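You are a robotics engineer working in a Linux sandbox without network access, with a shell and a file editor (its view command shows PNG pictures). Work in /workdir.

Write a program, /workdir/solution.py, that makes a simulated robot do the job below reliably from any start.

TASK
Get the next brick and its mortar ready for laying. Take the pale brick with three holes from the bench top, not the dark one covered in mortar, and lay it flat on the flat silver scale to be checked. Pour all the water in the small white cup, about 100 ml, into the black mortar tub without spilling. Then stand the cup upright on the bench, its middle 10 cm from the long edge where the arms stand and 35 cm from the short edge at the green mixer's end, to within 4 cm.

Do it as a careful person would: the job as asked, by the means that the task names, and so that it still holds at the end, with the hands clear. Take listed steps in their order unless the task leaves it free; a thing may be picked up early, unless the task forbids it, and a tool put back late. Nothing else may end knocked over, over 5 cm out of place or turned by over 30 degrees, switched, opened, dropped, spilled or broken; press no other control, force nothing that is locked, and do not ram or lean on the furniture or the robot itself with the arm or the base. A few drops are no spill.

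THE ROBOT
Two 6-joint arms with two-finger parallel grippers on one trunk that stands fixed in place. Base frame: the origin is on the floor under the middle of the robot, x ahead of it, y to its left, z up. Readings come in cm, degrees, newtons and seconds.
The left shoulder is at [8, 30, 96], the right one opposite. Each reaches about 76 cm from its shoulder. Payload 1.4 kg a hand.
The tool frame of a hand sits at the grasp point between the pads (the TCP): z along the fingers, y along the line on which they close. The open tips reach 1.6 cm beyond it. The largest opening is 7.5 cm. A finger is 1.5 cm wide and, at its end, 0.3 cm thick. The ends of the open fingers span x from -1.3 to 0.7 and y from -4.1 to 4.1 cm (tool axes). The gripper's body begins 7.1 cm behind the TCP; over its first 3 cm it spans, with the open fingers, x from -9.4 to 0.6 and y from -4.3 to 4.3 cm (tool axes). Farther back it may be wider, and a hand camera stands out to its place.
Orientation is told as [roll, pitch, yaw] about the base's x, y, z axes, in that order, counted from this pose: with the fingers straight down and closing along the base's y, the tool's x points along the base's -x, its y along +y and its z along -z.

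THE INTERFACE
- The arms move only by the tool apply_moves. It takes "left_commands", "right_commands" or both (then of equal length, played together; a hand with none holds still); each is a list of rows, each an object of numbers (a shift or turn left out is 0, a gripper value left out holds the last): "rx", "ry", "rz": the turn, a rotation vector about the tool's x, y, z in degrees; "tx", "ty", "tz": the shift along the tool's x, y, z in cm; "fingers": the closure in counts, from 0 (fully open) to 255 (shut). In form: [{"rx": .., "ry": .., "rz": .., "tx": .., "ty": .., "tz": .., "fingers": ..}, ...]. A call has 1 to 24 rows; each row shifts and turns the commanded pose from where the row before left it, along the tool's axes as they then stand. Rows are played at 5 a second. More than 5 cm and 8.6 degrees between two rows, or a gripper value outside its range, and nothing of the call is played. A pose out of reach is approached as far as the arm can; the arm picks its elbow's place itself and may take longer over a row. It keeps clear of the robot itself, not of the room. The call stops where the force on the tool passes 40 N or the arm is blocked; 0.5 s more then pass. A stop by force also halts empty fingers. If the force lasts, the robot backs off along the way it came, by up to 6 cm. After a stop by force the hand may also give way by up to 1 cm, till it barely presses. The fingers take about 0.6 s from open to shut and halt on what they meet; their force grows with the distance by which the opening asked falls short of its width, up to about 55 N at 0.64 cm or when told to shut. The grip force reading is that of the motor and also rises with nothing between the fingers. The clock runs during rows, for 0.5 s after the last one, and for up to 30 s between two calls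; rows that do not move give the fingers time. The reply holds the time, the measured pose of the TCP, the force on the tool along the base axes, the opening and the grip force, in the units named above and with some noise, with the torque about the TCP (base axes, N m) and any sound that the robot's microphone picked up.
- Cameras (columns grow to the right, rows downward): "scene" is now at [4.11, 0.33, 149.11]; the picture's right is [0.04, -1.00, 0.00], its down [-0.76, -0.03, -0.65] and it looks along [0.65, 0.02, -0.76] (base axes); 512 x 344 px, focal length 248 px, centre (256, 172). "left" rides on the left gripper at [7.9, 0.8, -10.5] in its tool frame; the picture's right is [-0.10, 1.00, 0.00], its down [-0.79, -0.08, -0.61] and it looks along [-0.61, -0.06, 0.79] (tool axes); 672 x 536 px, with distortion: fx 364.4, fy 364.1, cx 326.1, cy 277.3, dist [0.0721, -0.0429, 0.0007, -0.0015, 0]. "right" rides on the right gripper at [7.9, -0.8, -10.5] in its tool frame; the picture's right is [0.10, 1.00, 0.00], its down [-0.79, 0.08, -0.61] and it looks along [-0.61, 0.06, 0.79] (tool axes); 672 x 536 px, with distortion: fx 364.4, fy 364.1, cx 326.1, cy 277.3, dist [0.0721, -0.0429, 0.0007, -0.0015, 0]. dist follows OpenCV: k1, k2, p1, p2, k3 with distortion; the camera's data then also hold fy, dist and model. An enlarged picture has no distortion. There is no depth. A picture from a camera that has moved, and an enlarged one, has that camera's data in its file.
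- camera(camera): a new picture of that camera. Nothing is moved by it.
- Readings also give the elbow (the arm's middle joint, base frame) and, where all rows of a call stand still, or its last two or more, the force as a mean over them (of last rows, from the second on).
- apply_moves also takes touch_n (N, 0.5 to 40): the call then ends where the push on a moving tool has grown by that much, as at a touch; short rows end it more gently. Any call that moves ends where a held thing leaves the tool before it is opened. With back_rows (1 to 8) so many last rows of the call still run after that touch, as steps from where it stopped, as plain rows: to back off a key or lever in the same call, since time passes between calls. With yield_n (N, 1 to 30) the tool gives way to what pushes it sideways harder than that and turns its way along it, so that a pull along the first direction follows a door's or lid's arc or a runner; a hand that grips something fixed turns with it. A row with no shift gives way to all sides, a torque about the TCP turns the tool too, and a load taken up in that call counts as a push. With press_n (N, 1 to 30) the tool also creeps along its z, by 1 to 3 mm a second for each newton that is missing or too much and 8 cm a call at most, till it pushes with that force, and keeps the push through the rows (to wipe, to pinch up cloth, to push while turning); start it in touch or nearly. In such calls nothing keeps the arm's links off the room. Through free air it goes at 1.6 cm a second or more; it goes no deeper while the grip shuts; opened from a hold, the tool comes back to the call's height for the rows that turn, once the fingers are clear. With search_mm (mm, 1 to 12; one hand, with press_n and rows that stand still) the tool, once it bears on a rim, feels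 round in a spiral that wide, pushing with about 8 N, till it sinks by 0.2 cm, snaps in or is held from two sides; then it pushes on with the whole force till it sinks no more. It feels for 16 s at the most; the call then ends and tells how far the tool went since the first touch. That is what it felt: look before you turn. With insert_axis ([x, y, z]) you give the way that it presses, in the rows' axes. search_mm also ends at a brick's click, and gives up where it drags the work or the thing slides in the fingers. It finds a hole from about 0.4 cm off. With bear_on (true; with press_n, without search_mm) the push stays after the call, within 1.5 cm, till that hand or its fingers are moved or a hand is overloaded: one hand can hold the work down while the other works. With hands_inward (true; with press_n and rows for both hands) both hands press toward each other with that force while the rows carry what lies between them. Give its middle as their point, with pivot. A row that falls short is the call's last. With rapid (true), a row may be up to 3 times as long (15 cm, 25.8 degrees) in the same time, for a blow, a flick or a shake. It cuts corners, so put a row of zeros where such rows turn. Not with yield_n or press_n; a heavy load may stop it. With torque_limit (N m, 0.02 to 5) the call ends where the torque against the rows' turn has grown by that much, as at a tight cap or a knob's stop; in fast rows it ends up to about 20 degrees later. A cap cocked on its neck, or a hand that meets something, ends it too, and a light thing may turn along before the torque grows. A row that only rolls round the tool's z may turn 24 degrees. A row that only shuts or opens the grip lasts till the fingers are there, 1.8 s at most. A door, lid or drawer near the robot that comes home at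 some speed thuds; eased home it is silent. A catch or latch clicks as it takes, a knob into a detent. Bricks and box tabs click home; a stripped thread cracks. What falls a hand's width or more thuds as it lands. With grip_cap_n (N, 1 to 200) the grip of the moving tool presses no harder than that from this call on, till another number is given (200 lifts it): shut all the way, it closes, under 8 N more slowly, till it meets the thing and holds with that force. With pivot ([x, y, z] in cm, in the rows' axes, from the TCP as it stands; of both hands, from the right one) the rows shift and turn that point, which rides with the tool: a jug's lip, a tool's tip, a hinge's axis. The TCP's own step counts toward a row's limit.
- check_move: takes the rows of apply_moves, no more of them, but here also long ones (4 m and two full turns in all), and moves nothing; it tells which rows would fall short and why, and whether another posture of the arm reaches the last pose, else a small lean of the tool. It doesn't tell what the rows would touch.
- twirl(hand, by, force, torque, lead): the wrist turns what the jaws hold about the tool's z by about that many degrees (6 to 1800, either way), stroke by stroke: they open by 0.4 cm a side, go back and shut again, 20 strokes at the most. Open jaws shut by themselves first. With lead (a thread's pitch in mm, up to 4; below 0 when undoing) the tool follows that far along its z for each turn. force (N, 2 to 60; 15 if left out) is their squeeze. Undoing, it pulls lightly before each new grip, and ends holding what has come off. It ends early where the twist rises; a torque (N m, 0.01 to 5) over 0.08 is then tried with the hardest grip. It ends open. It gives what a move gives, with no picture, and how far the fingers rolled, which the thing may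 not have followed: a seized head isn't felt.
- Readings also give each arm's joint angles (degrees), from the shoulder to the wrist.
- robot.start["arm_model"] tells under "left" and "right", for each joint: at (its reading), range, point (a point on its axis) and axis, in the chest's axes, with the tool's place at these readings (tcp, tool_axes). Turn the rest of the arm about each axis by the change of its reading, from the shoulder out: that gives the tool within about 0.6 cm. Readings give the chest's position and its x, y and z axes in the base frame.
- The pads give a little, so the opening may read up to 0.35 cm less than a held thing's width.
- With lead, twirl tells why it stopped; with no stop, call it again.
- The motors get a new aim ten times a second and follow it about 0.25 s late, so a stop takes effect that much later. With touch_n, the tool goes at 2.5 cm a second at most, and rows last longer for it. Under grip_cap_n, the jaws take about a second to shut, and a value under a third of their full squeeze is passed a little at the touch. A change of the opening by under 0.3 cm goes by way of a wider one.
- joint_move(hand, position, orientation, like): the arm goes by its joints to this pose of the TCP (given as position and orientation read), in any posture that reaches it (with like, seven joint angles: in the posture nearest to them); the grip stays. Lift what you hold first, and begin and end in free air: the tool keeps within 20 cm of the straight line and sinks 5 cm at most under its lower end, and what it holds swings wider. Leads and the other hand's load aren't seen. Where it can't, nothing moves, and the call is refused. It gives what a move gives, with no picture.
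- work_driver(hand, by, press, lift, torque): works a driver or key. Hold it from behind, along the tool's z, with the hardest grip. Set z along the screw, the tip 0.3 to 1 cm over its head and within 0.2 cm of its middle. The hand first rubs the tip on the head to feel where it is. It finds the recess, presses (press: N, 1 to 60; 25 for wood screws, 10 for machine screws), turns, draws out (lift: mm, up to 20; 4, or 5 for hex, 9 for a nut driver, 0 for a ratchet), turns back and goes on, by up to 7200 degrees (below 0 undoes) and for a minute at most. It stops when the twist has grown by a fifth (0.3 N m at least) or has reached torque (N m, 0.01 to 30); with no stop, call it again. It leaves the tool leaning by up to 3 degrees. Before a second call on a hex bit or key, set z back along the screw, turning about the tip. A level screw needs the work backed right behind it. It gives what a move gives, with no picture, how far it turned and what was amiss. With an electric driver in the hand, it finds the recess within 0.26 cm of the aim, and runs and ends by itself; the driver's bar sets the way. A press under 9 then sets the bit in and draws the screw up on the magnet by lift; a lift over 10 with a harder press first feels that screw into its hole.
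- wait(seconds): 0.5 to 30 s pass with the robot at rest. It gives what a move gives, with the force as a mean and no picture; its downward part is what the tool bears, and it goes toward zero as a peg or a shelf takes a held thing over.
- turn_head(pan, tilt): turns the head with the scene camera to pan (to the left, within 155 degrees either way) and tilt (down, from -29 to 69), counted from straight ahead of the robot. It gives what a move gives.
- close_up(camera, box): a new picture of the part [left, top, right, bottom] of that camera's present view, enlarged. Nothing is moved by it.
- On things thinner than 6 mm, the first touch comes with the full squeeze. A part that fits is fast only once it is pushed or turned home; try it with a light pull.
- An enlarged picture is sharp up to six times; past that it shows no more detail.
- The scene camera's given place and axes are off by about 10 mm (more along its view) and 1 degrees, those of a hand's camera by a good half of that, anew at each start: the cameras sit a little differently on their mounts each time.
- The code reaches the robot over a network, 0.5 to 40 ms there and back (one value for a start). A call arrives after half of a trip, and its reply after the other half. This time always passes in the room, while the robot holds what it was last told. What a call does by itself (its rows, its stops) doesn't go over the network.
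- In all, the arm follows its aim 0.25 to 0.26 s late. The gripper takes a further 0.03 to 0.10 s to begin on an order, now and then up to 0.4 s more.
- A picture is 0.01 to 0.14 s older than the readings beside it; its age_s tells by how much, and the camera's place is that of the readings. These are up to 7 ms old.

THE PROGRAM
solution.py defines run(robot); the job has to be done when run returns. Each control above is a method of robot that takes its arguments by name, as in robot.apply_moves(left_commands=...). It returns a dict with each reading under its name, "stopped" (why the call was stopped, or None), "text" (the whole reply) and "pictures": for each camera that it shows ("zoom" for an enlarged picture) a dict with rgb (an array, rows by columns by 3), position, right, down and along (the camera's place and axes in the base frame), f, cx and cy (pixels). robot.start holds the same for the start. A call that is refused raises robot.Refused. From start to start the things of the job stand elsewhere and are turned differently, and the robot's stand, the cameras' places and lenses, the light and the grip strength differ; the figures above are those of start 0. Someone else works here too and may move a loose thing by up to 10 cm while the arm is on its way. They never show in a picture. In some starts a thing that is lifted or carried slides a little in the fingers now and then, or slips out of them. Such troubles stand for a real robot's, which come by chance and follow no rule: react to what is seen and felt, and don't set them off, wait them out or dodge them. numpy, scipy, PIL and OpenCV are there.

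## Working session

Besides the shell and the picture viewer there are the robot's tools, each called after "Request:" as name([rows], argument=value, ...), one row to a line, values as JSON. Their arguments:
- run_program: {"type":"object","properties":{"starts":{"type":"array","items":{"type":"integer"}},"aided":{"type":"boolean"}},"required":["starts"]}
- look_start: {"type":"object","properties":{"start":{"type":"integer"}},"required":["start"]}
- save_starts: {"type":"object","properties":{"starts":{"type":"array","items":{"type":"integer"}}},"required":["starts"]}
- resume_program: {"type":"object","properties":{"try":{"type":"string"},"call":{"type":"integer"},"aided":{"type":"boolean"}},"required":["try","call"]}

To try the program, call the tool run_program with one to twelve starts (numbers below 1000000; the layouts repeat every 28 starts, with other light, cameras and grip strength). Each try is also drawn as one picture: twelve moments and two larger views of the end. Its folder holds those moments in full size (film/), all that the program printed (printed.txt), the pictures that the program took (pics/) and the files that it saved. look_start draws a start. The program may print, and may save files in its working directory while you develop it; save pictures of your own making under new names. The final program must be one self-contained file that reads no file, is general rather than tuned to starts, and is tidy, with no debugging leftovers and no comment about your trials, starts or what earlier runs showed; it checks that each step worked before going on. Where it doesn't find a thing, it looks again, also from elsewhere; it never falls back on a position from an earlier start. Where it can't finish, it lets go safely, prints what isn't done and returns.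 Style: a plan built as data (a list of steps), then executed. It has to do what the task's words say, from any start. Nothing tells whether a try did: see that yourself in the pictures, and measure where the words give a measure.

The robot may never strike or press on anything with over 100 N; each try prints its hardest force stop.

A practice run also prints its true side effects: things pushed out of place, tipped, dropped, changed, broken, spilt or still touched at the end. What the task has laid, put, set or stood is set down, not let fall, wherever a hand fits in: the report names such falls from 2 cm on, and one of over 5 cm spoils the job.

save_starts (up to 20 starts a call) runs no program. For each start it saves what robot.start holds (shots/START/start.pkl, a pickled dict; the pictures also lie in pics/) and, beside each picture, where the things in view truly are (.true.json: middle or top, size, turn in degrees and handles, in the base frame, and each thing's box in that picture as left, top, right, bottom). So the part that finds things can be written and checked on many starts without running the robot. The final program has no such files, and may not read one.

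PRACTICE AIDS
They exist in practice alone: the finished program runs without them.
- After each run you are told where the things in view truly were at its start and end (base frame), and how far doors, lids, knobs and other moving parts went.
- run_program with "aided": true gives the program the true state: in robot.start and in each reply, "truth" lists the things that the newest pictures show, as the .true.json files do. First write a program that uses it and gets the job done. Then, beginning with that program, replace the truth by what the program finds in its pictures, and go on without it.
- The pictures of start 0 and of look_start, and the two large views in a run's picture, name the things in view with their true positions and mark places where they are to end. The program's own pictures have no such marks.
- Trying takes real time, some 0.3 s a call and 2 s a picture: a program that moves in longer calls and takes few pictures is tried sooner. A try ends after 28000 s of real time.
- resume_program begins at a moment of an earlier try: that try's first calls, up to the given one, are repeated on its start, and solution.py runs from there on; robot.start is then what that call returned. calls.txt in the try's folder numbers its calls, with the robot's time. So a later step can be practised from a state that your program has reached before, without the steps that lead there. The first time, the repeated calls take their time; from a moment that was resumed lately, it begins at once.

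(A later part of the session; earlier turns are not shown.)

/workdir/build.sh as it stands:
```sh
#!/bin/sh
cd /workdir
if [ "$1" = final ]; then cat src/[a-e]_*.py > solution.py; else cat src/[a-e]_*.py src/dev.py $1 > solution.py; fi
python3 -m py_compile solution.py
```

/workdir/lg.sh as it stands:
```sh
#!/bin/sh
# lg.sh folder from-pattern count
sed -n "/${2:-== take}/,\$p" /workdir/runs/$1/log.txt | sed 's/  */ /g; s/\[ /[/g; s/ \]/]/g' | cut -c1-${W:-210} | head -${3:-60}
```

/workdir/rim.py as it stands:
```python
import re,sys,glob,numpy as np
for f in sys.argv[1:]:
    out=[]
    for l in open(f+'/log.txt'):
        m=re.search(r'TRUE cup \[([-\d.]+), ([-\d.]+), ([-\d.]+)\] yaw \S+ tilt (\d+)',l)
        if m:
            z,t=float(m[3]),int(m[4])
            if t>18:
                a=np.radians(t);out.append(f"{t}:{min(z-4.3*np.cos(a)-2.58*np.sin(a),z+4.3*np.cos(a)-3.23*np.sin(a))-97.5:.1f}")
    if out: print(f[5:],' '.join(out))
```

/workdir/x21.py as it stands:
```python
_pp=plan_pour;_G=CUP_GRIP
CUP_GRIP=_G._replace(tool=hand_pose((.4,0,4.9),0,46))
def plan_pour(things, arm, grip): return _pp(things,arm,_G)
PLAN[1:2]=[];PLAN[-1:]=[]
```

Request:
run_program(starts=[18,46], aided=true)

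```text
start 18: the program ran to its end; ended at 149 s after 96 calls; force stops 0; side effects: none; picture: runs/043_start18/film.png
truly, at the start (base frame, cm): chipped brick middle [55.2, -38.2, 90.8], turned -61.0 degrees; kitchen scale middle [56.0, -15.0, 88.9], turned -90.0 degrees; dosing cup middle [45.7, 9.6, 92.3], turned -81.0 degrees; mortar tub middle [60.0, 5.0, 92.8], turned -90.0 degrees; bench front strip top [50.5, -28.0, 88.0], turned -90.0 degrees; gauging trowel middle [48.0, -80.5, 90.8], turned -90.0 degrees; top tool chest drawer middle [55.2, 11.5, 64.6], slid to 0.0 (shut 0.0, open 37.5)
truly, at the end (base frame, cm): chipped brick middle [55.2, -38.2, 90.8], turned -61.0 degrees; kitchen scale middle [56.0, -15.0, 88.9], turned -90.0 degrees; dosing cup middle [47.2, 19.6, 92.3], turned -47.0 degrees; mortar tub middle [60.0, 5.0, 92.8], turned -90.0 degrees; bench front strip top [50.5, -28.0, 88.0], turned -90.0 degrees; gauging trowel middle [48.0, -80.5, 90.8], turned -90.0 degrees
truly, parts that move: top tool chest drawer slides from 0 (shut) to 375 (open) mm: 0 at the start, 0 to 0 on the way, 0 at the end; kitchen scale tare button slides from 0 (shut) to 2 (open) mm: -0 at the start, -0 to -0 on the way, -0 at the end; second tool chest drawer slides from 0 (shut) to 375 (open) mm: 0 at the start, 0 to 0 on the way, 0 at the end; mixer switch turns from -60 (shut) to 60 (open) degrees: -60 at the start, -60 to -60 on the way, -60 at the end; mixer paddle turns from 0 (shut) to 360 (open) degrees: -0 at the start, -0 to -0 on the way, -0 at the end; plasticiser pump slides from 0 (shut) to 13 (open) mm: -0 at the start, -0 to -0 on the way, -0 at the end; mixer head slides from 0 (shut) to 170 (open) mm: 0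 at the start, 0 to 0 on the way, 0 at the end
All done.

start 46: the program ran to its end; ended at 228 s after 157 calls; force stops 0; side effects: none; picture: runs/043_start46/film.png
truly, at the start (base frame, cm): chipped brick middle [55.2, -38.2, 90.8], turned -61.0 degrees; kitchen scale middle [56.0, -15.0, 88.9], turned -90.0 degrees; dosing cup middle [45.7, 9.6, 92.3], turned -81.0 degrees; mortar tub middle [60.0, 5.0, 92.8], turned -90.0 degrees; bench front strip top [50.5, -28.0, 88.0], turned -90.0 degrees; gauging trowel middle [48.0, -80.5, 90.8], turned -90.0 degrees; top tool chest drawer middle [55.2, 11.5, 64.6], slid to 0.0 (shut 0.0, open 37.5)
truly, at the end (base frame, cm): chipped brick middle [55.2, -38.2, 90.8], turned -61.0 degrees; kitchen scale middle [56.0, -15.0, 88.9], turned -90.0 degrees; dosing cup middle [47.8, 19.9, 92.3], turned -68.0 degrees; mortar tub middle [60.0, 5.0, 92.8], turned -90.0 degrees; bench front strip top [50.5, -28.0, 88.0], turned -90.0 degrees; gauging trowel middle [48.0, -80.5, 90.8], turned -90.0 degrees
truly, parts that move: top tool chest drawer slides from 0 (shut) to 375 (open) mm: 0 at the start, 0 to 0 on the way, 0 at the end; kitchen scale tare button slides from 0 (shut) to 2 (open) mm: -0 at the start, -0 to -0 on the way, -0 at the end; second tool chest drawer slides from 0 (shut) to 375 (open) mm: 0 at the start, 0 to 0 on the way, 0 at the end; mixer switch turns from -60 (shut) to 60 (open) degrees: -60 at the start, -60 to -60 on the way, -60 at the end; mixer paddle turns from 0 (shut) to 360 (open) degrees: -0 at the start, -0 to -0 on the way, -0 at the end; plasticiser pump slides from 0 (shut) to 13 (open) mm: -0 at the start, -0 to -0 on the way, -0 at the end;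 mixer head slides from 0 (shut) to 170 (open) mm: 0 at the start, 0 to 0 on the way, 0 at the end
pour the cup's water into the mortar tub: the cup does not follow the arm
All done.
```

```bash
cd /workdir && for s in 18 46; do W=150 ./lg.sh 043_start$s "== way" 600 | grep  "==\|SLID\|##\|!!\|held" | head -42; echo; done; ./build.sh x21.py
```

```text
== way plan_pour Pour(yaw=np.float64(-29.813403822416806), toward=np.float64(-129.8134038224168), aside=array([0.08, -0.25, 0.]))
 held cup [0.24 0. 5.55] lean 59.9 roll -0.1 t 64.9 at [55.34 9.94 102.5] 
 held cup [0.21 0. 5.57] lean 60.8 roll -0.2 t 67.1 at [55.49 10.39 101.53] 
 held cup [0.31 -0. 5.53] lean 61.3 roll -0.1 t 70.2 at [64.71 10.7 101.5] 
 SLID cup [0.62 0. 5.48] lean 67.0 roll -0.2 t 74.6 at [64.96 12.81 99.77] 
== way plan_pour Pour(yaw=np.float64(-24.816236452798197), toward=np.float64(-89.8162364527982), aside=array([0., -0., -0.]))
 held cup [0.63 0.03 5.49] lean 67.4 roll -0.5 t 80.7 at [60.17 12.77 100.43] 
 held cup [0.62 0.04 5.47] lean 66.8 roll -0.5 t 82.9 at [60.1 12.87 101.57] 
 held cup [0.61 0.01 5.5] lean 67.9 roll -0.3 t 87.1 at [59.43 15.38 101.55] 
 held cup [0.6 0. 5.5] lean 67.9 roll -0.3 t 89.3 at [59.81 15.19 102.] 
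 held cup [0.59 0.01 5.51] lean 68.1 roll -0.3 t 92.9 at [59.56 16.24 102.27] 
 held cup [0.6 0.01 5.5] lean 67.8 roll -0.5 t 97.8 at [59.69 16.49 103.48] 
 held cup [0.6 0.01 5.49] lean 66.9 roll -0.4 t 102.5 at [60.14 15.62 105.77] 
 held cup [0.63 0.02 5.48] lean 66.8 roll -0.6 t 108.0 at [60.03 13.1 109.68] 
 held cup [0.6 0.03 5.49] lean 67.0 roll -0.6 t 116.0 at [59.94 12.82 100.56] 
== way plan_stand [47.65 19.81 88.] yaw 6.2 up [0. 0.]
== put [47.65 19.81 88.] yaw 6.2 up [0. 0.]
 held cup [0.59 0.03 5.49] lean 66.9 roll -0.6 t 118.7 at [55.96 15.2 101.41] 
 held cup [0.57 -0.01 5.49] lean 67.6 roll 0.2 t 121.4 at [51.91 17.32 101.68] 
 held cup [0.58 -0.01 5.5] lean 67.6 roll -0.2 t 124.0 at [47.68 19.88 101.58] 
 held cup [0.58 -0. 5.5] lean 67.5 roll -0.3 t 127.5 at [47.31 19.88 90.] 
== release True [47.56 19.73 87.92] yaw 6.5 up [-1.1 0.1]
## All done.

== way plan_pour Pour(yaw=np.float64(-29.815244389870433), toward=np.float64(-129.81524438987043), aside=array([0.08, -0.3 , 0.]))
 held cup [0.06 -0.05 5.46] lean 60.5 roll -1.1 t 63.5 at [55.13 10.16 102.49] 
 held cup [0.09 -0.05 5.45] lean 59.7 roll -1.0 t 65.6 at [55.34 10.18 101.73] 
 held cup [0.06 -0.06 5.45] lean 60.3 roll -1.1 t 68.5 at [64.47 10.81 101.28] 
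 held cup [0.2 -0.06 5.43] lean 63.1 roll -0.9 t 72.9 at [64.88 12.45 99.25] 
 SLID cup [0.8 -0.06 5.38] lean 74.3 roll -0.5 t 75.5 at [64.87 13.21 102.5] 
 SLID cup [1.24 -0.06 5.38] lean 83.3 roll -0.2 t 77.9 at [65.11 13.35 102.65] 
 SLID cup [1.51 -0.03 5.48] lean 89.0 roll -0.3 t 80.5 at [65.83 13.14 104.2] 
 held cup [1.5 -0.03 5.46] lean 88.9 roll -0.3 t 83.0 at [66.25 12.48 103.26] 
## pour the cup's water into the mortar tub: the cup does not follow the arm
 held cup [1.51 -0.03 5.46] lean 88.9 roll -0.3 t 83.0 at [66.25 12.49 103.26] 
 held cup [1.45 -0.03 5.37] lean 88.3 roll -0.1 t 86.0 at [66.41 12.11 103.05] 
== put [45.73 9.66 87.94] yaw -27.8 up [0. 0.]
 SLID cup [1.2 -0.02 5.31] lean 83.8 roll -0.2 t 88.8 at [59.86 11.42 98.01] 
 held cup [1.2 -0.03 5.31] lean 83.7 roll -0.3 t 91.7 at [59.17 11.21 100.65] 
 held cup [1.16 -0.03 5.25] lean 83.1 roll -0.3 t 94.5 at [53.02 10.46 102.] 
 held cup [1.19 -0.03 5.31] lean 83.6 roll -0.4 t 96.6 at [52.54 10.56 101.4] 
 held cup [1.15 -0.03 5.25] lean 83.1 roll -0.4 t 99.5 at [45.9 9.65 101.33] 
 held cup [1.24 -0.04 5.37] lean 84.2 roll -0.5 t 102.8 at [45.46 9.69 90.27] 
== release True [45.6 9.52 87.99] yaw -27.6 up [-0.5 0.2]
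== release False [19.39 54.86 102.42] yaw 62.5 up [22.2 40.2]
== take cup left w6.1 [0. 0. 5.7] lean 60.0 roll 0.0 [44.88 9.84 88.] yaw -27.4 up [0. 0.]
 SLID cup [0.36 -0.04 5.98] lean 61.8 roll -0.2 t 149.3 at [45. 9.74 87.88] 
 held cup [0.39 -0.03 5.98] lean 61.4 roll -0.4 t 153.6 at [44.52 10.08 99.65] 
 held cup [0.38 -0.02 5.98] lean 61.3 roll -0.5 t 155.9 at [44.92 9.87 101.29] 
== way plan_pour Pour(yaw=np.float64(-34.81161739297988), toward=np.float64(-99.81161739297988), aside=array([0., -0., -0.]))
 held cup [0.4 -0.02 5.97] lean 61.1 roll -0.4 t 159.4 at [52.99 11.14 102.38] 
 held cup [0.39 -0.02 5.98] lean 61.3 roll -0.3 t 161.7 at [53.02 11.21 101.69] 
 held cup [0.39 -0. 5.97] lean 61.5 roll -0.7 t 164.8 at [61.18 12.78 101.24] 
 held cup [0.36 -0.02 5.98] lean 61.9 roll -0.3 t 168.9 at [61.03 15.24 101.79] 
 held cup [0.34 -0.03 5.99] lean 62.6 roll -0.1 t 172.5 at [61.29 16.08 102.5] 
 held cup [0.37 -0.01 5.98] lean 61.5 roll -0.5 t 177.1 at [61.51 16.35 103.61] 
 held cup [0.4 -0.02 5.97] lean 61.4 roll -0.4 t 181.7 at [61.7 15.52 105.68] 
 held cup [0.4 -0.02 5.97] lean 61.5 roll -0.5 t 186.9 at [61.21 12.91 109.97] 
 held cup [0.38 -0.02 5.97] lean 61.1 roll -0.4 t 194.7 at [61.07 12.67 100.7] 
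== way plan_stand [47.4 19.9 88.] yaw -13.7 up [0. 0.]
== put [47.4 19.9 88.] yaw -13.7 up [0. 0.]
 held cup [0.4 0.03 5.95] lean 60.1 roll -0.9 t 197.3 at [56.74 14.93 101.42] 
 held cup [0.38 0.04 5.96] lean 60.9 roll -1.1 t 200.1 at [51.99 17.67 101.42] 
 held cup [0.38 0. 5.97] lean 61.1 roll -0.7 t 202.6 at [47.39 19.99 101.36] 
 held cup [0.37 -0.01 5.97] lean 61.3 roll -0.5 t 206.2 at [47.19 19.7 90.19] 
== release True [47.8 19.55 87.78] yaw -13.6 up [-1.5 0.7]
```

Request:
run_program(starts=[18,46], aided=true)

```text
start 18: the program ran to its end; ended at 144 s after 95 calls; force stops 0; side effects: none; picture: runs/044_start18/film.png
truly, at the start (base frame, cm): chipped brick middle [55.2, -38.2, 90.8], turned -61.0 degrees; kitchen scale middle [56.0, -15.0, 88.9], turned -90.0 degrees; dosing cup middle [45.7, 9.6, 92.3], turned -81.0 degrees; mortar tub middle [60.0, 5.0, 92.8], turned -90.0 degrees; bench front strip top [50.5, -28.0, 88.0], turned -90.0 degrees; gauging trowel middle [48.0, -80.5, 90.8], turned -90.0 degrees; top tool chest drawer middle [55.2, 11.5, 64.6], slid to 0.0 (shut 0.0, open 37.5)
truly, at the end (base frame, cm): chipped brick middle [55.2, -38.2, 90.8], turned -61.0 degrees; kitchen scale middle [56.0, -15.0, 88.9], turned -90.0 degrees; dosing cup middle [48.0, 19.8, 92.3], turned -64.0 degrees; mortar tub middle [60.0, 5.0, 92.8], turned -90.0 degrees; bench front strip top [50.5, -28.0, 88.0], turned -90.0 degrees; gauging trowel middle [48.0, -80.5, 90.8], turned -90.0 degrees
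truly, parts that move: top tool chest drawer slides from 0 (shut) to 375 (open) mm: 0 at the start, 0 to 0 on the way, 0 at the end; kitchen scale tare button slides from 0 (shut) to 2 (open) mm: -0 at the start, -0 to -0 on the way, -0 at the end; second tool chest drawer slides from 0 (shut) to 375 (open) mm: 0 at the start, 0 to 0 on the way, 0 at the end; mixer switch turns from -60 (shut) to 60 (open) degrees: -60 at the start, -60 to -60 on the way, -60 at the end; mixer paddle turns from 0 (shut) to 360 (open) degrees: -0 at the start, -0 to -0 on the way, -0 at the end; mixer head slides from 0 (shut) to 170 (open) mm: 0 at the start, 0 to 0 on the way, 0 at the end; plasticiser pump slides from 0 (shut) to 13 (open) mm: -0 at the start, -0 to -0 on the way, -0 at the end
All done.

start 46: the program ran to its end; ended at 136 s after 90 calls; force stops 0; side effects: none; picture: runs/044_start46/film.png
truly, at the start (base frame, cm): chipped brick middle [55.2, -38.2, 90.8], turned -61.0 degrees; kitchen scale middle [56.0, -15.0, 88.9], turned -90.0 degrees; dosing cup middle [45.7, 9.6, 92.3], turned -81.0 degrees; mortar tub middle [60.0, 5.0, 92.8], turned -90.0 degrees; bench front strip top [50.5, -28.0, 88.0], turned -90.0 degrees; gauging trowel middle [48.0, -80.5, 90.8], turned -90.0 degrees; top tool chest drawer middle [55.2, 11.5, 64.6], slid to 0.0 (shut 0.0, open 37.5)
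truly, at the end (base frame, cm): chipped brick middle [55.2, -38.2, 90.8], turned -61.0 degrees; kitchen scale middle [56.0, -15.0, 88.9], turned -90.0 degrees; dosing cup middle [47.8, 19.9, 92.3], turned -66.0 degrees; mortar tub middle [60.0, 5.0, 92.8], turned -90.0 degrees; bench front strip top [50.5, -28.0, 88.0], turned -90.0 degrees; gauging trowel middle [48.0, -80.5, 90.8], turned -90.0 degrees
truly, parts that move: top tool chest drawer slides from 0 (shut) to 375 (open) mm: 0 at the start, 0 to 0 on the way, 0 at the end; kitchen scale tare button slides from 0 (shut) to 2 (open) mm: -0 at the start, -0 to -0 on the way, -0 at the end; second tool chest drawer slides from 0 (shut) to 375 (open) mm: 0 at the start, 0 to 0 on the way, 0 at the end; mixer switch turns from -60 (shut) to 60 (open) degrees: -60 at the start, -60 to -60 on the way, -60 at the end; mixer paddle turns from 0 (shut) to 360 (open) degrees: -0 at the start, -0 to -0 on the way, -0 at the end; mixer head slides from 0 (shut) to 170 (open) mm: 0 at the start, 0 to 0 on the way, 0 at the end; plasticiser pump slides from 0 (shut) to 13 (open) mm: -0 at the start, -0 to -0 on the way, -0 at the end
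All done.
```

```bash
cd /workdir && python3 rim.py runs/044_start18 runs/044_start46; W=170 ./lg.sh 044_start18 "== way" 600 | grep  "==\|SLID\|##\|!!\|mv\|TRUE" | head -32
```

```text
044_start18 22:2.3 37:1.6 38:2.8 57:1.3 81:3.8 111:3.3 110:3.7
044_start46 23:2.0 24:2.9 39:2.3 60:2.5 83:3.4 112:3.7 112:3.7
== way plan_pour Pour(yaw=np.float64(-34.809838889402805), toward=np.float64(-99.80983888940281), aside=array([0., -0., -0.]))
 mv l 65.7 p [53.58 10.8 107.42] dq [-0.2 -0.3 0.9 1. 0.5 0.4] F [-3.2, -0.1, -2.1] gap 5.89 lee 28 
 TRUE cup [52.8, 11.1, 106.6] yaw -83.0 tilt 5 z [101.9, 111.2] est [53.27 11.03 102.32] yaw -30.8 up [-0.7 0.2]
 mv l 67.8 p [54.03 10.96 106.29] dq [-0.3 0.5 -0. 1.6 0.7 0.6] F [7.3, -2.5, 3.1] gap 5.89 lee 30 
 TRUE cup [53.3, 11.3, 105.4] yaw -84.0 tilt 6 z [100.7, 110.1] est [53.72 11.16 101.16] yaw -31.2 up [0.5 -0.2]
 mv l 70.5 p [61.85 12.32 107.75] dq [-0.2 -1.1 1.3 -0.1 0.6 0.5] F [1.3, 0.1, 1.7] gap 5.89 lee 7 
 TRUE cup [61.1, 12.9, 107.2] yaw -87.0 tilt 7 z [102.4, 112.0] est [61.7 12.53 102.66] yaw -34.9 up [-2.8 1.1]
 mv l 72.8 p [61.84 12.36 106.15] dq [0.1 -0.5 0.8 0.3 -0.2 0.2] F [0.5, 0.3, 0.9] gap 5.89 lee 4 
 TRUE cup [60.9, 13.1, 104.9] yaw -88.0 tilt 3 z [100.4, 109.4] est [61.49 12.63 101.13] yaw -35.3 up [-1.1 1.3]
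 mv l 77.0 p [61.54 12.57 105.89] dq [0.2 0.2 0.7 0.5 -0.7 0.5] F [-6.5, 4.0, -3.8] gap 5.82 lee 4 
 TRUE cup [60.6, 13.4, 104.8] yaw -87.0 tilt 22 z [99.2, 110.5] est [61.7 14.82 101.32] yaw -34.3 up [-6. -22.3]
 SLID cup [0.54 -0.02 4.77] lean 46.8 roll -0.6 t 77.0 at [61.85 14.65 101.57] 
 mv l 80.3 p [61.49 12.51 105.2] dq [0.2 -0.9 3.1 -0.6 -0.8 0.8] F [-12.0, 6.2, -6.2] gap 5.82 lee 5 
 TRUE cup [60.6, 13.4, 104.1] yaw -86.0 tilt 37 z [98.1, 110.1] est [62.04 15.66 101.63] yaw -33.8 up [-11.8 -34.2]
 mv l 82.7 p [61.91 12.37 106.44] dq [0.2 1.5 -2.1 2.7 -0.9 0.6] F [5.7, -1.7, 2.1] gap 5.82 lee 3 
 TRUE cup [60.9, 13.2, 105.3] yaw -85.0 tilt 38 z [99.2, 111.3] est [62.61 15.49 102.92] yaw -35.3 up [-14.7 -33.5]
 mv l 87.1 p [61.61 11.76 104.97] dq [0.2 -1.1 3.6 -1.5 -1.1 0.6] F [7.0, -4.3, 0.0] gap 5.82 lee 4 
 TRUE cup [60.6, 12.7, 103.3] yaw -81.0 tilt 57 z [97.5, 109.0] est [62.39 15.96 102.74] yaw -28.4 up [-14.4 -47.7]
 SLID cup [0.72 -0.02 4.67] lean 44.2 roll -0.4 t 87.1 at [62.38 15.86 102.76] 
 mv l 92.1 p [61.76 10.65 105.52] dq [0.3 -0.8 1.6 -0.8 -1.1 0.4] F [-9.0, 7.8, -3.5] gap 5.83 lee 5 
 TRUE cup [60.8, 11.6, 104.5] yaw -48.0 tilt 81 z [99.8, 109.1] est [62.47 15.31 105.19] yaw -20.1 up [-16.2 -54.4]
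 mv l 99.1 p [61.62 8.64 106.1] dq [0.3 1.4 -0.2 0.1 0.3 0.] F [11.5, -9.3, -1.7] gap 5.83 lee 5 
 TRUE cup [60.7, 9.5, 105.4] yaw 47.0 tilt 111 z [100.3, 110.5] est [62.1 12.9 108.05] yaw -5.0 up [-14.3 -51.9]
 SLID cup [0.58 -0.06 4.75] lean 46.1 roll 0.2 t 99.1 at [62.05 12.98 108.08] 
 mv l 102.1 p [61.57 8.6 106.39] dq [0.3 1.1 -0.2 0. 0.2 -0.] F [5.4, -4.6, -0.6] gap 5.83 lee 5 
 TRUE cup [60.7, 9.5, 105.7] yaw 46.0 tilt 110 z [100.6, 110.8] est [62.01 12.95 108.35] yaw -2.1 up [-11.3 -52.4]
 mv l 107.4 p [61.71 12.29 106.42] dq [-0.2 -1.6 2.8 -1.6 0.5 -0.3] F [1.0, -0.4, 1.1] gap 5.81 lee 4 
 TRUE cup [60.6, 13.0, 105.4] yaw -86.0 tilt 7 z [100.7, 110.2] est [61.53 12.56 101.64] yaw -34.9 up [-3.1 1.3]
== way plan_stand [47.64 19.82 88.] yaw -13.7 up [0. 0.]
== put [47.64 19.82 88.] yaw -13.7 up [0. 0.]
 mv l 109.8 p [57.72 14.4 104.53] dq [0. 0.7 1.7 -0.8 -0.7 -0.3] F [-4.6, 0.9, -4.3] gap 5.81 lee 17 
 TRUE cup [56.6, 15.0, 103.2] yaw -79.0 tilt 2 z [98.8, 107.6] est [56.91 14.73 99.83] yaw -28.4 up [2.2 0.3]
```

```bash
cd /workdir && ./build.sh
```

```text
(no output)
```

Request:
run_program(starts=[196,197,198,199,200,201,202,203,204,205,206,207])

```text
start 196: the program ran to its end; ended at 199 s after 139 calls; force stops 0; side effects: none; picture: runs/045_start196/film.png
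truly, at the start (base frame, cm): chipped brick middle [58.9, -31.5, 90.8], turned 114.0 degrees; kitchen scale middle [56.0, -7.4, 88.9], turned -90.0 degrees; dosing cup middle [43.6, 12.2, 92.3], turned -92.0 degrees; mortar tub middle [60.0, 12.6, 92.8], turned -90.0 degrees; bench front strip top [50.5, -28.0, 88.0], turned -90.0 degrees; kitchen scale tare button middle [47.3, -13.9, 89.9], slid to -0.0 (shut 0.0, open 0.2); top tool chest drawer middle [55.2, 11.5, 64.6], slid to 0.0 (shut 0.0, open 37.5); measuring jug middle [73.0, 20.6, 95.2], turned 90.0 degrees
truly, at the end (base frame, cm): chipped brick middle [55.3, -7.4, 92.6], turned 121.0 degrees; kitchen scale middle [56.0, -7.4, 88.9], turned -90.0 degrees; dosing cup middle [48.0, 19.6, 92.3], turned -81.0 degrees; mortar tub middle [60.0, 12.6, 92.8], turned -90.0 degrees; bench front strip top [50.5, -28.0, 88.0], turned -90.0 degrees; gauging trowel middle [48.0, -80.5, 90.8], turned -90.0 degrees
truly, parts that move: kitchen scale tare button slides from 0 (shut) to 2 (open) mm: -0 at the start, -0 to -0 on the way, -0 at the end; top tool chest drawer slides from 0 (shut) to 375 (open) mm: 0 at the start, 0 to 0 on the way, 0 at the end; mixer switch turns from -60 (shut) to 60 (open) degrees: -60 at the start, -60 to -60 on the way, -60 at the end; belt start button slides from 0 (shut) to 4 (open) mm: -0 at the start, -0 to -0 on the way, -0 at the end; belt direction switch turns from -35 (shut) to 35 (open) degrees: -35 at the start, -35 to -35 on the way, -35 at the end; belt stop button slides from 0 (shut) to 4 (open) mm: -0 at the start, -0 to -0 on the way, -0 at the end; emergency stop slides from 0 (shut) to 7 (open) mm: 0 at the start, 0 to 0 on the way, 0 at the end; belt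 speed switch turns from -35 (shut) to 35 (open) degrees: -35 at the start, -35 to -35 on the way, -35 at the end
All done.

start 197: the program ran to its end; ended at 247 s after 176 calls; force stops 0; side effects: none; picture: runs/045_start197/film.png
truly, at the start (base frame, cm): chipped brick middle [48.1, -49.0, 90.8], turned 99.0 degrees; kitchen scale middle [51.0, -18.2, 88.9], turned -90.0 degrees; dosing cup middle [36.6, 9.1, 92.3], turned 44.0 degrees; mortar tub middle [55.0, 1.8, 92.8], turned -90.0 degrees; bench front strip top [45.5, -28.0, 88.0], turned -90.0 degrees; gauging trowel middle [43.0, -80.5, 90.8], turned -90.0 degrees; top tool chest drawer middle [50.2, 11.5, 64.6], slid to 0.0 (shut 0.0, open 37.5); belt direction switch middle [71.7, -60.6, 94.4], turned to -35.0 degrees (shut -35.0, open 35.0); measuring jug middle [68.0, 9.8, 95.2], turned 90.0 degrees; belt speed switch middle [71.7, -67.2, 94.4], turned to -35.0 degrees (shut -35.0, open 35.0)
truly, at the end (base frame, cm): chipped brick middle [51.3, -18.8, 92.6], turned 90.0 degrees; kitchen scale middle [51.0, -18.2, 88.9], turned -90.0 degrees; dosing cup middle [43.1, 19.5, 92.3], turned 88.0 degrees; mortar tub middle [54.6, 1.4, 92.8], turned -86.0 degrees; bench front strip top [45.5, -28.0, 88.0], turned -90.0 degrees; gauging trowel middle [43.0, -80.5, 90.8], turned -90.0 degrees; kitchen scale tare button middle [42.3, -24.7, 89.9], slid to -0.0 (shut 0.0, open 0.2); belt start button middle [65.4, -60.6, 94.3], slid to -0.0 (shut 0.0, open 0.4); belt stop button middle [65.4, -67.2, 94.3], slid to -0.0 (shut 0.0, open 0.4)
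truly, parts that move: top tool chest drawer slides from 0 (shut) to 375 (open) mm: 0 at the start, 0 to 0 on the way, 0 at the end; belt direction switch turns from -35 (shut) to 35 (open) degrees: -35 at the start, -35 to -35 on the way, -35 at the end; belt speed switch turns from -35 (shut) to 35 (open) degrees: -35 at the start, -35 to -35 on the way, -35 at the end; mixer switch turns from -60 (shut) to 60 (open) degrees: -60 at the start, -60 to -60 on the way, -60 at the end; kitchen scale tare button slides from 0 (shut) to 2 (open) mm: -0 at the start, -0 to -0 on the way, -0 at the end; belt start button slides from 0 (shut) to 4 (open) mm: -0 at the start, -0 to -0 on the way, -0 at the end; belt stop button slides from 0 (shut) to 4 (open) mm: -0 at the start, -0 to -0 on the way, -0 at the end; emergency stop slides from 0 (shut) to 7 (open) mm: 0 at the start, 0 to 0 on the way, 0 at the end
lay the pale brick flat on the scale: the brick has slid too far in the fingers
All done.

start 198: the program ran to its end; ended at 193 s after 135 calls; force stops 0; side effects: none; picture: runs/045_start198/film.png
truly, at the start (base frame, cm): chipped brick middle [46.2, -54.2, 90.8], turned 72.0 degrees; kitchen scale middle [56.0, -30.4, 88.9], turned -90.0 degrees; dosing cup middle [42.5, -9.5, 92.3], turned -38.0 degrees; mortar tub middle [60.0, -10.4, 92.8], turned -90.0 degrees; bench front strip top [50.5, -33.0, 88.0], turned -90.0 degrees; gauging trowel middle [48.0, -85.5, 90.8], turned -90.0 degrees; top tool chest drawer middle [55.2, 6.5, 64.6], slid to 0.0 (shut 0.0, open 37.5)
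truly, at the end (base frame, cm): chipped brick middle [56.2, -30.8, 92.6], turned 89.0 degrees; kitchen scale middle [56.0, -30.4, 88.9], turned -90.0 degrees; dosing cup middle [47.9, 15.2, 92.3], turned -21.0 degrees; mortar tub middle [60.0, -10.4, 92.8], turned -90.0 degrees; bench front strip top [50.5, -33.0, 88.0], turned -90.0 degrees; gauging trowel middle [48.0, -85.5, 90.8], turned -90.0 degrees; kitchen scale tare button middle [47.3, -36.9, 89.9], slid to -0.0 (shut 0.0, open 0.2)
truly, parts that move: top tool chest drawer slides from 0 (shut) to 375 (open) mm: 0 at the start, 0 to 0 on the way, 0 at the end; mixer switch turns from -60 (shut) to 60 (open) degrees: -60 at the start, -60 to -60 on the way, -60 at the end; kitchen scale tare button slides from 0 (shut) to 2 (open) mm: -0 at the start, -0 to -0 on the way, -0 at the end; belt start button slides from 0 (shut) to 4 (open) mm: -0 at the start, -0 to -0 on the way, -0 at the end; belt stop button slides from 0 (shut) to 4 (open) mm: -0 at the start, -0 to -0 on the way, -0 at the end; belt direction switch turns from -35 (shut) to 35 (open) degrees: -35 at the start, -35 to -35 on the way, -35 at the end; belt speed switch turns from -35 (shut) to 35 (open) degrees: -35 at the start, -35 to -35 on the way, -35 at the end; emergency stop slides from 0 (shut) to 7 (open) mm: 0 at the start, 0 to 0 on the way, 0 at the end
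All done.

start 199: the program ran to its end; ended at 212 s after 153 calls; force stops 0; side effects: feed brick doesn't lie flat; picture: runs/045_start199/film.png
truly, at the start (base frame, cm): chipped brick middle [52.4, -35.2, 90.8], turned 49.0 degrees; kitchen scale middle [56.0, -13.6, 88.9], turned -90.0 degrees; dosing cup middle [40.4, 8.4, 92.3], turned -89.0 degrees; mortar tub middle [60.0, 6.4, 92.8], turned -90.0 degrees; bench front strip top [50.5, -33.0, 88.0], turned -90.0 degrees; gauging trowel middle [48.0, -85.5, 90.8], turned -90.0 degrees; top tool chest drawer middle [55.2, 6.5, 64.6], slid to 0.0 (shut 0.0, open 37.5)
truly, at the end (base frame, cm): chipped brick middle [53.2, -33.7, 91.8], turned 50.0 degrees; kitchen scale middle [56.0, -13.6, 88.9], turned -90.0 degrees; dosing cup middle [40.4, 8.4, 92.3], turned -89.0 degrees; mortar tub middle [60.0, 6.4, 92.8], turned -90.0 degrees; bench front strip top [50.5, -33.0, 88.0], turned -90.0 degrees; gauging trowel middle [48.0, -85.5, 90.8], turned -90.0 degrees
truly, parts that move: top tool chest drawer slides from 0 (shut) to 375 (open) mm: 0 at the start, 0 to 0 on the way, 0 at the end; mixer switch turns from -60 (shut) to 60 (open) degrees: -60 at the start, -60 to -60 on the way, -60 at the end; kitchen scale tare button slides from 0 (shut) to 2 (open) mm: -0 at the start, -0 to -0 on the way, -0 at the end; belt direction switch turns from -35 (shut) to 35 (open) degrees: -35 at the start, -35 to -35 on the way, -35 at the end; belt start button slides from 0 (shut) to 4 (open) mm: -0 at the start, -0 to -0 on the way, -0 at the end; belt stop button slides from 0 (shut) to 4 (open) mm: -0 at the start, -0 to -0 on the way, -0 at the end; belt speed switch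 turns from -35 (shut) to 35 (open) degrees: -35 at the start, -35 to -35 on the way, -35 at the end; emergency stop slides from 0 (shut) to 7 (open) mm: 0 at the start, 0 to 0 on the way, 0 at the end
lay the pale brick flat on the scale: the brick is not in the hand
lay the pale brick flat on the scale: the brick is not in the hand
lay the pale brick flat on the scale: cannot see the brick
lay the pale brick flat on the scale: cannot see the brick
lay the pale brick flat on the scale: cannot see the brick
lay the pale brick flat on the scale: cannot see the brick
lay the pale brick flat on the scale: cannot see the brick
lay the pale brick flat on the scale: cannot see the brick
lay the pale brick flat on the scale: cannot see the brick
Not done: lay the pale brick flat on the scale; pour the cup's water into the mortar tub; stand the cup upright at its place; see that the brick still lies on the scale

start 200: the program ran to its end; ended at 201 s after 141 calls; force stops 0; side effects: none; picture: runs/045_start200/film.png
truly, at the start (base frame, cm): chipped brick middle [56.0, -41.0, 90.8], turned 123.0 degrees; kitchen scale middle [56.0, -15.2, 88.9], turned -90.0 degrees; dosing cup middle [45.5, 12.7, 92.3], turned 94.0 degrees; mortar tub middle [60.0, 4.8, 92.8], turned -90.0 degrees; bench front strip top [50.5, -28.0, 88.0], turned -90.0 degrees; gauging trowel middle [48.0, -80.5, 90.8], turned -90.0 degrees; kitchen scale tare button middle [47.3, -21.7, 89.9], slid to -0.0 (shut 0.0, open 0.2); top tool chest drawer middle [55.2, 11.5, 64.6], slid to 0.0 (shut 0.0, open 37.5); belt start button middle [70.4, -60.6, 94.3], slid to -0.0 (shut 0.0, open 0.4); belt stop button middle [70.4, -67.2, 94.3], slid to -0.0 (shut 0.0, open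 0.4)
truly, at the end (base frame, cm): chipped brick middle [56.3, -15.0, 92.6], turned 150.0 degrees; kitchen scale middle [56.0, -15.2, 88.9], turned -90.0 degrees; dosing cup middle [47.6, 19.9, 92.3], turned 105.0 degrees; mortar tub middle [60.0, 4.8, 92.8], turned -90.0 degrees; bench front strip top [50.5, -28.0, 88.0], turned -90.0 degrees; gauging trowel middle [48.0, -80.5, 90.8], turned -90.0 degrees
truly, parts that move: kitchen scale tare button slides from 0 (shut) to 2 (open) mm: -0 at the start, -0 to -0 on the way, -0 at the end; top tool chest drawer slides from 0 (shut) to 375 (open) mm: 0 at the start, 0 to 0 on the way, 0 at the end; belt start button slides from 0 (shut) to 4 (open) mm: -0 at the start, -0 to -0 on the way, -0 at the end; belt stop button slides from 0 (shut) to 4 (open) mm: -0 at the start, -0 to -0 on the way, -0 at the end; mixer switch turns from -60 (shut) to 60 (open) degrees: -60 at the start, -60 to -60 on the way, -60 at the end; belt direction switch turns from -35 (shut) to 35 (open) degrees: -35 at the start, -35 to -35 on the way, -35 at the end; belt speed switch turns from -35 (shut) to 35 (open) degrees: -35 at the start, -35 to -35 on the way, -35 at the end; emergency stop slides from 0 (shut) to 7 (open) mm: 0 at the start, 0 to 0 on the way, 0 at the end
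All done.

start 201: the program ran to its end; ended at 205 s after 139 calls; force stops 0; side effects: none; picture: runs/045_start201/film.png
truly, at the start (base frame, cm): chipped brick middle [45.7, -30.3, 90.8], turned -87.0 degrees; kitchen scale middle [46.9, -8.6, 88.9], turned 87.0 degrees; dosing cup middle [41.1, 8.0, 92.3], turned 88.0 degrees; mortar tub middle [55.0, 11.5, 92.8], turned -90.0 degrees; bench front strip top [45.5, -28.0, 88.0], turned -90.0 degrees; top tool chest drawer middle [50.2, 11.5, 64.6], slid to 0.0 (shut 0.0, open 37.5); kitchen scale tare button middle [55.9, -2.6, 89.9], slid to -0.0 (shut 0.0, open 0.2); measuring jug middle [68.0, 19.5, 95.2], turned 90.0 degrees
truly, at the end (base frame, cm): chipped brick middle [46.5, -8.1, 92.6], turned -83.0 degrees; kitchen scale middle [46.9, -8.6, 88.9], turned 87.0 degrees; dosing cup middle [42.9, 19.1, 92.3], turned 110.0 degrees; mortar tub middle [55.0, 11.5, 92.8], turned -90.0 degrees; bench front strip top [45.5, -28.0, 88.0], turned -90.0 degrees; gauging trowel middle [43.0, -80.5, 90.8], turned -90.0 degrees; belt start button middle [65.4, -60.6, 94.3], slid to -0.0 (shut 0.0, open 0.4)
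truly, parts that move: top tool chest drawer slides from 0 (shut) to 375 (open) mm: 0 at the start, 0 to 0 on the way, 0 at the end; kitchen scale tare button slides from 0 (shut) to 2 (open) mm: -0 at the start, -0 to -0 on the way, -0 at the end; mixer switch turns from -60 (shut) to 60 (open) degrees: -60 at the start, -60 to -60 on the way, -60 at the end; mixer paddle turns from 0 (shut) to 360 (open) degrees: -0 at the start, -0 to -0 on the way, -0 at the end; belt start button slides from 0 (shut) to 4 (open) mm: -0 at the start, -0 to -0 on the way, -0 at the end; belt direction switch turns from -35 (shut) to 35 (open) degrees: -35 at the start, -35 to -35 on the way, -35 at the end; belt stop button slides from 0 (shut) to 4 (open) mm: -0 at the start, -0 to -0 on the way, -0 at the end; belt speed switch turns from -35 (shut) to 35 (open) degrees: -35 at the start, -35 to -35 on the way, -35 at the end
lay the pale brick flat on the scale: the brick is no longer before the hand
All done.

start 202: the program ran to its end; ended at 193 s after 133 calls; force stops 0; side effects: none; picture: runs/045_start202/film.png
truly, at the start (base frame, cm): chipped brick middle [51.4, -32.0, 90.8], turned 165.0 degrees; kitchen scale middle [56.0, -5.5, 88.9], turned -90.0 degrees; dosing cup middle [46.0, 19.1, 92.3], turned -132.0 degrees; mortar tub middle [60.0, 14.5, 92.8], turned -90.0 degrees; bench front strip top [50.5, -8.0, 88.0], turned -90.0 degrees; kitchen scale tare button middle [47.3, -12.0, 89.9], slid to -0.0 (shut 0.0, open 0.2); gauging trowel middle [48.0, -60.5, 90.8], turned -90.0 degrees; top tool chest drawer middle [55.2, 31.5, 64.6], slid to 0.0 (shut 0.0, open 37.5); belt start button middle [70.4, -40.6, 94.3], slid to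 -0.0 (shut 0.0, open 0.4); measuring jug middle [73.0, 22.6, 95.2], turned 90.0 degrees; second tool chest drawer middle [55.2, 31.5, 51.0], slid to 0.0 (shut 0.0, open 37.5)
truly, at the end (base frame, cm): chipped brick middle [54.4, -5.7, 92.6], turned 170.0 degrees; kitchen scale middle [56.0, -5.5, 88.9], turned -90.0 degrees; dosing cup middle [47.9, 40.3, 92.3], turned -112.0 degrees; mortar tub middle [60.0, 14.5, 92.8], turned -90.0 degrees; gauging trowel middle [48.0, -60.5, 90.8], turned -90.0 degrees
truly, parts that move: kitchen scale tare button slides from 0 (shut) to 2 (open) mm: -0 at the start, -0 to -0 on the way, -0 at the end; top tool chest drawer slides from 0 (shut) to 375 (open) mm: 0 at the start, 0 to 0 on the way, 0 at the end; belt start button slides from 0 (shut) to 4 (open) mm: -0 at the start, -0 to -0 on the way, -0 at the end; second tool chest drawer slides from 0 (shut) to 375 (open) mm: 0 at the start, 0 to 0 on the way, 0 at the end; belt direction switch turns from -35 (shut) to 35 (open) degrees: -35 at the start, -35 to -35 on the way, -35 at the end; belt speed switch turns from -35 (shut) to 35 (open) degrees: -35 at the start, -35 to -35 on the way, -35 at the end; emergency stop slides from 0 (shut) to 7 (open) mm: 0 at the start, 0 to 0 on the way, 0 at the end; feed power switch turns from 0 (shut) to 90 (open) degrees: 90 at the start, 90 to 90 on the way, 90 at the end
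All done.

start 203: the program ran to its end; ended at 229 s after 154 calls; force stops 0; side effects: none; picture: runs/045_start203/film.png
truly, at the start (base frame, cm): chipped brick middle [56.5, -50.3, 90.8], turned 82.0 degrees; kitchen scale middle [56.0, -20.1, 88.9], turned -90.0 degrees; dosing cup middle [41.2, 1.3, 92.3], turned 94.0 degrees; mortar tub middle [56.2, 1.2, 92.8], turned -99.0 degrees; bench front strip top [50.5, -28.0, 88.0], turned -90.0 degrees; gauging trowel middle [48.0, -80.5, 90.8], turned -90.0 degrees; kitchen scale tare button middle [47.3, -26.6, 89.9], slid to -0.0 (shut 0.0, open 0.2); top tool chest drawer middle [55.2, 11.5, 64.6], slid to 0.0 (shut 0.0, open 37.5); belt start button middle [70.4, -60.6, 94.3], slid to -0.0 (shut 0.0, open 0.4); belt stop button middle [70.4, -67.2, 94.3], slid to -0.0 (shut 0.0, open 0.4)
truly, at the end (base frame, cm): chipped brick middle [56.7, -20.4, 92.6], turned 90.0 degrees; kitchen scale middle [56.0, -20.1, 88.9], turned -90.0 degrees; dosing cup middle [46.8, 19.9, 92.3], turned 123.0 degrees; mortar tub middle [56.2, 1.2, 92.8], turned -99.0 degrees; bench front strip top [50.5, -28.0, 88.0], turned -90.0 degrees; gauging trowel middle [48.0, -80.5, 90.8], turned -90.0 degrees; kitchen scale tare button middle [47.3, -26.6, 89.9], slid to -0.0 (shut 0.0, open 0.2)
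truly, parts that move: kitchen scale tare button slides from 0 (shut) to 2 (open) mm: -0 at the start, -0 to -0 on the way, -0 at the end; top tool chest drawer slides from 0 (shut) to 375 (open) mm: 0 at the start, 0 to 0 on the way, 0 at the end; belt start button slides from 0 (shut) to 4 (open) mm: -0 at the start, -0 to -0 on the way, -0 at the end; belt stop button slides from 0 (shut) to 4 (open) mm: -0 at the start, -0 to -0 on the way, -0 at the end; mixer switch turns from -60 (shut) to 60 (open) degrees: -60 at the start, -60 to -60 on the way, -60 at the end; belt direction switch turns from -35 (shut) to 35 (open) degrees: -35 at the start, -35 to -35 on the way, -35 at the end; belt speed switch turns from -35 (shut) to 35 (open) degrees: -35 at the start, -35 to -35 on the way, -35 at the end; emergency stop slides from 0 (shut) to 7 (open) mm: 0 at the start, 0 to 0 on the way, 0 at the end
lay the pale brick flat on the scale: the brick is no longer before the hand
lay the pale brick flat on the scale: the brick is not in the hand
All done.

start 204: the program ran to its end; ended at 193 s after 134 calls; force stops 0; side effects: none; picture: runs/045_start204/film.png
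truly, at the start (base frame, cm): chipped brick middle [47.2, -46.7, 90.8], turned -106.0 degrees; kitchen scale middle [56.0, -18.9, 88.9], turned -90.0 degrees; dosing cup middle [46.6, 0.2, 92.3], turned -74.0 degrees; mortar tub middle [60.0, 1.1, 92.8], turned -90.0 degrees; bench front strip top [50.5, -23.0, 88.0], turned -90.0 degrees; gauging trowel middle [48.0, -75.5, 90.8], turned -90.0 degrees; top tool chest drawer middle [55.2, 16.5, 64.6], slid to 0.0 (shut 0.0, open 37.5)
truly, at the end (base frame, cm): chipped brick middle [56.8, -19.3, 92.6], turned -90.0 degrees; kitchen scale middle [56.0, -18.9, 88.9], turned -90.0 degrees; dosing cup middle [47.9, 24.7, 92.3], turned -53.0 degrees; mortar tub middle [60.0, 1.1, 92.8], turned -90.0 degrees; bench front strip top [50.5, -23.0, 88.0], turned -90.0 degrees; gauging trowel middle [48.0, -75.5, 90.8], turned -90.0 degrees; kitchen scale tare button middle [47.3, -25.4, 89.9], slid to -0.0 (shut 0.0, open 0.2)
truly, parts that move: top tool chest drawer slides from 0 (shut) to 375 (open) mm: 0 at the start, 0 to 0 on the way, 0 at the end; kitchen scale tare button slides from 0 (shut) to 2 (open) mm: -0 at the start, -0 to -0 on the way, -0 at the end; belt start button slides from 0 (shut) to 4 (open) mm: -0 at the start, -0 to -0 on the way, -0 at the end; belt direction switch turns from -35 (shut) to 35 (open) degrees: -35 at the start, -35 to -35 on the way, -35 at the end; belt speed switch turns from -35 (shut) to 35 (open) degrees: -35 at the start, -35 to -35 on the way, -35 at the end; emergency stop slides from 0 (shut) to 7 (open) mm: 0 at the start, 0 to 0 on the way, 0 at the end; feed power switch turns from 0 (shut) to 90 (open) degrees: 90 at the start, 90 to 90 on the way, 90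 at the end; belt stop button slides from 0 (shut) to 4 (open) mm: -0 at the start, -0 to -0 on the way, -0 at the end
All done.

start 205: the program ran to its end; ended at 204 s after 143 calls; force stops 0; side effects: none; picture: runs/045_start205/film.png
truly, at the start (base frame, cm): chipped brick middle [58.0, -41.6, 90.8], turned 52.0 degrees; kitchen scale middle [50.3, -15.1, 88.9], turned 76.0 degrees; dosing cup middle [43.2, 11.3, 92.3], turned -159.0 degrees; mortar tub middle [60.0, 7.0, 92.8], turned -90.0 degrees; bench front strip top [50.5, -18.0, 88.0], turned -90.0 degrees; gauging trowel middle [48.0, -70.5, 90.8], turned -90.0 degrees; top tool chest drawer middle [55.2, 21.5, 64.6], slid to 0.0 (shut 0.0, open 37.5); belt stop button middle [70.4, -57.2, 94.3], slid to -0.0 (shut 0.0, open 0.4); wire brush middle [66.5, -76.0, 90.0], turned -90.0 degrees
truly, at the end (base frame, cm): chipped brick middle [50.3, -14.9, 92.6], turned 76.0 degrees; kitchen scale middle [50.3, -15.1, 88.9], turned 76.0 degrees; dosing cup middle [48.0, 29.6, 92.3], turned -132.0 degrees; mortar tub middle [60.0, 7.0, 92.8], turned -90.0 degrees; gauging trowel middle [48.0, -70.5, 90.8], turned -90.0 degrees
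truly, parts that move: top tool chest drawer slides from 0 (shut) to 375 (open) mm: 0 at the start, 0 to 0 on the way, 0 at the end; belt stop button slides from 0 (shut) to 4 (open) mm: -0 at the start, -0 to -0 on the way, -0 at the end; belt start button slides from 0 (shut) to 4 (open) mm: -0 at the start, -0 to -0 on the way, -0 at the end; belt direction switch turns from -35 (shut) to 35 (open) degrees: -35 at the start, -35 to -35 on the way, -35 at the end; belt speed switch turns from -35 (shut) to 35 (open) degrees: -35 at the start, -35 to -35 on the way, -35 at the end; emergency stop slides from 0 (shut) to 7 (open) mm: 0 at the start, 0 to 0 on the way, 0 at the end; feed power switch turns from 0 (shut) to 90 (open) degrees: 90 at the start, 90 to 90 on the way, 90 at the end; kitchen scale tare button slides from 0 (shut) to 2 (open) mm: -0 at the start, -0 to -0 on the way, -0 at the end
lay the pale brick flat on the scale: the brick is no longer where it was seen
All done.

start 206: the program ran to its end; ended at 204 s after 150 calls; force stops 0; side effects: none; picture: runs/045_start206/film.png
truly, at the start (base frame, cm): chipped brick middle [46.0, -33.4, 90.8], turned -160.0 degrees; kitchen scale middle [54.3, -12.0, 88.9], turned -90.0 degrees; dosing cup middle [40.6, 5.8, 92.3], turned -160.0 degrees; mortar tub middle [58.3, 8.0, 92.8], turned -90.0 degrees; bench front strip top [45.5, -28.0, 88.0], turned -90.0 degrees; gauging trowel middle [43.0, -80.5, 90.8], turned -90.0 degrees; top tool chest drawer middle [50.2, 11.5, 64.6], slid to 0.0 (shut 0.0, open 37.5); measuring jug middle [71.3, 16.0, 95.2], turned 90.0 degrees
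truly, at the end (base frame, cm): chipped brick middle [54.5, -12.0, 92.6], turned 169.0 degrees; kitchen scale middle [54.3, -12.0, 88.9], turned -90.0 degrees; dosing cup middle [42.8, 19.7, 92.3], turned -119.0 degrees; mortar tub middle [58.3, 8.0, 92.8], turned -90.0 degrees; bench front strip top [45.5, -28.0, 88.0], turned -90.0 degrees; gauging trowel middle [43.0, -80.5, 90.8], turned -90.0 degrees; belt stop button middle [65.4, -67.2, 94.3], slid to -0.0 (shut 0.0, open 0.4)
truly, parts that move: top tool chest drawer slides from 0 (shut) to 375 (open) mm: 0 at the start, 0 to 0 on the way, 0 at the end; mixer switch turns from -60 (shut) to 60 (open) degrees: -60 at the start, -60 to -60 on the way, -60 at the end; belt start button slides from 0 (shut) to 4 (open) mm: -0 at the start, -0 to -0 on the way, -0 at the end; belt stop button slides from 0 (shut) to 4 (open) mm: -0 at the start, -0 to -0 on the way, -0 at the end; kitchen scale tare button slides from 0 (shut) to 2 (open) mm: -0 at the start, -0 to -0 on the way, -0 at the end; belt direction switch turns from -35 (shut) to 35 (open) degrees: -35 at the start, -35 to -35 on the way, -35 at the end; belt speed switch turns from -35 (shut) to 35 (open) degrees: -35 at the start, -35 to -35 on the way, -35 at the end; emergency stop slides from 0 (shut) to 7 (open) mm: 0 at the start, 0 to 0 on the way, 0 at the end
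All done.

start 207: the program ran to its end; ended at 193 s after 138 calls; force stops 0; side effects: none; picture: runs/045_start207/film.png
truly, at the start (base frame, cm): chipped brick middle [48.0, -31.4, 90.8], turned 23.0 degrees; kitchen scale middle [56.0, -10.3, 88.9], turned -90.0 degrees; dosing cup middle [43.8, 9.9, 92.3], turned 47.0 degrees; mortar tub middle [60.0, 9.7, 92.8], turned -90.0 degrees; bench front strip top [50.5, -8.0, 88.0], turned -90.0 degrees; gauging trowel middle [48.0, -60.5, 90.8], turned -90.0 degrees
truly, at the end (base frame, cm): chipped brick middle [56.7, -10.3, 92.6], turned -10.0 degrees; kitchen scale middle [56.0, -10.3, 88.9], turned -90.0 degrees; dosing cup middle [48.0, 39.5, 92.3], turned 90.0 degrees; mortar tub middle [60.0, 9.7, 92.8], turned -90.0 degrees; gauging trowel middle [48.0, -60.5, 90.8], turned -90.0 degrees
truly, parts that move: kitchen scale tare button slides from 0 (shut) to 2 (open) mm: -0 at the start, -0 to -0 on the way, -0 at the end; belt start button slides from 0 (shut) to 4 (open) mm: -0 at the start, -0 to -0 on the way, -0 at the end; belt stop button slides from 0 (shut) to 4 (open) mm: -0 at the start, -0 to -0 on the way, -0 at the end; belt direction switch turns from -35 (shut) to 35 (open) degrees: -35 at the start, -35 to -35 on the way, -35 at the end; belt speed switch turns from -35 (shut) to 35 (open) degrees: -35 at the start, -35 to -35 on the way, -35 at the end; emergency stop slides from 0 (shut) to 7 (open) mm: 0 at the start, 0 to 0 on the way, 0 at the end; feed power switch turns from 0 (shut) to 90 (open) degrees: 90 at the start, 90 to 90 on the way, 90 at the end; top tool chest drawer slides from 0 (shut) to 375 (open) mm: 0 at the start, 0 to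 0 on the way, 0 at the end
All done.
```

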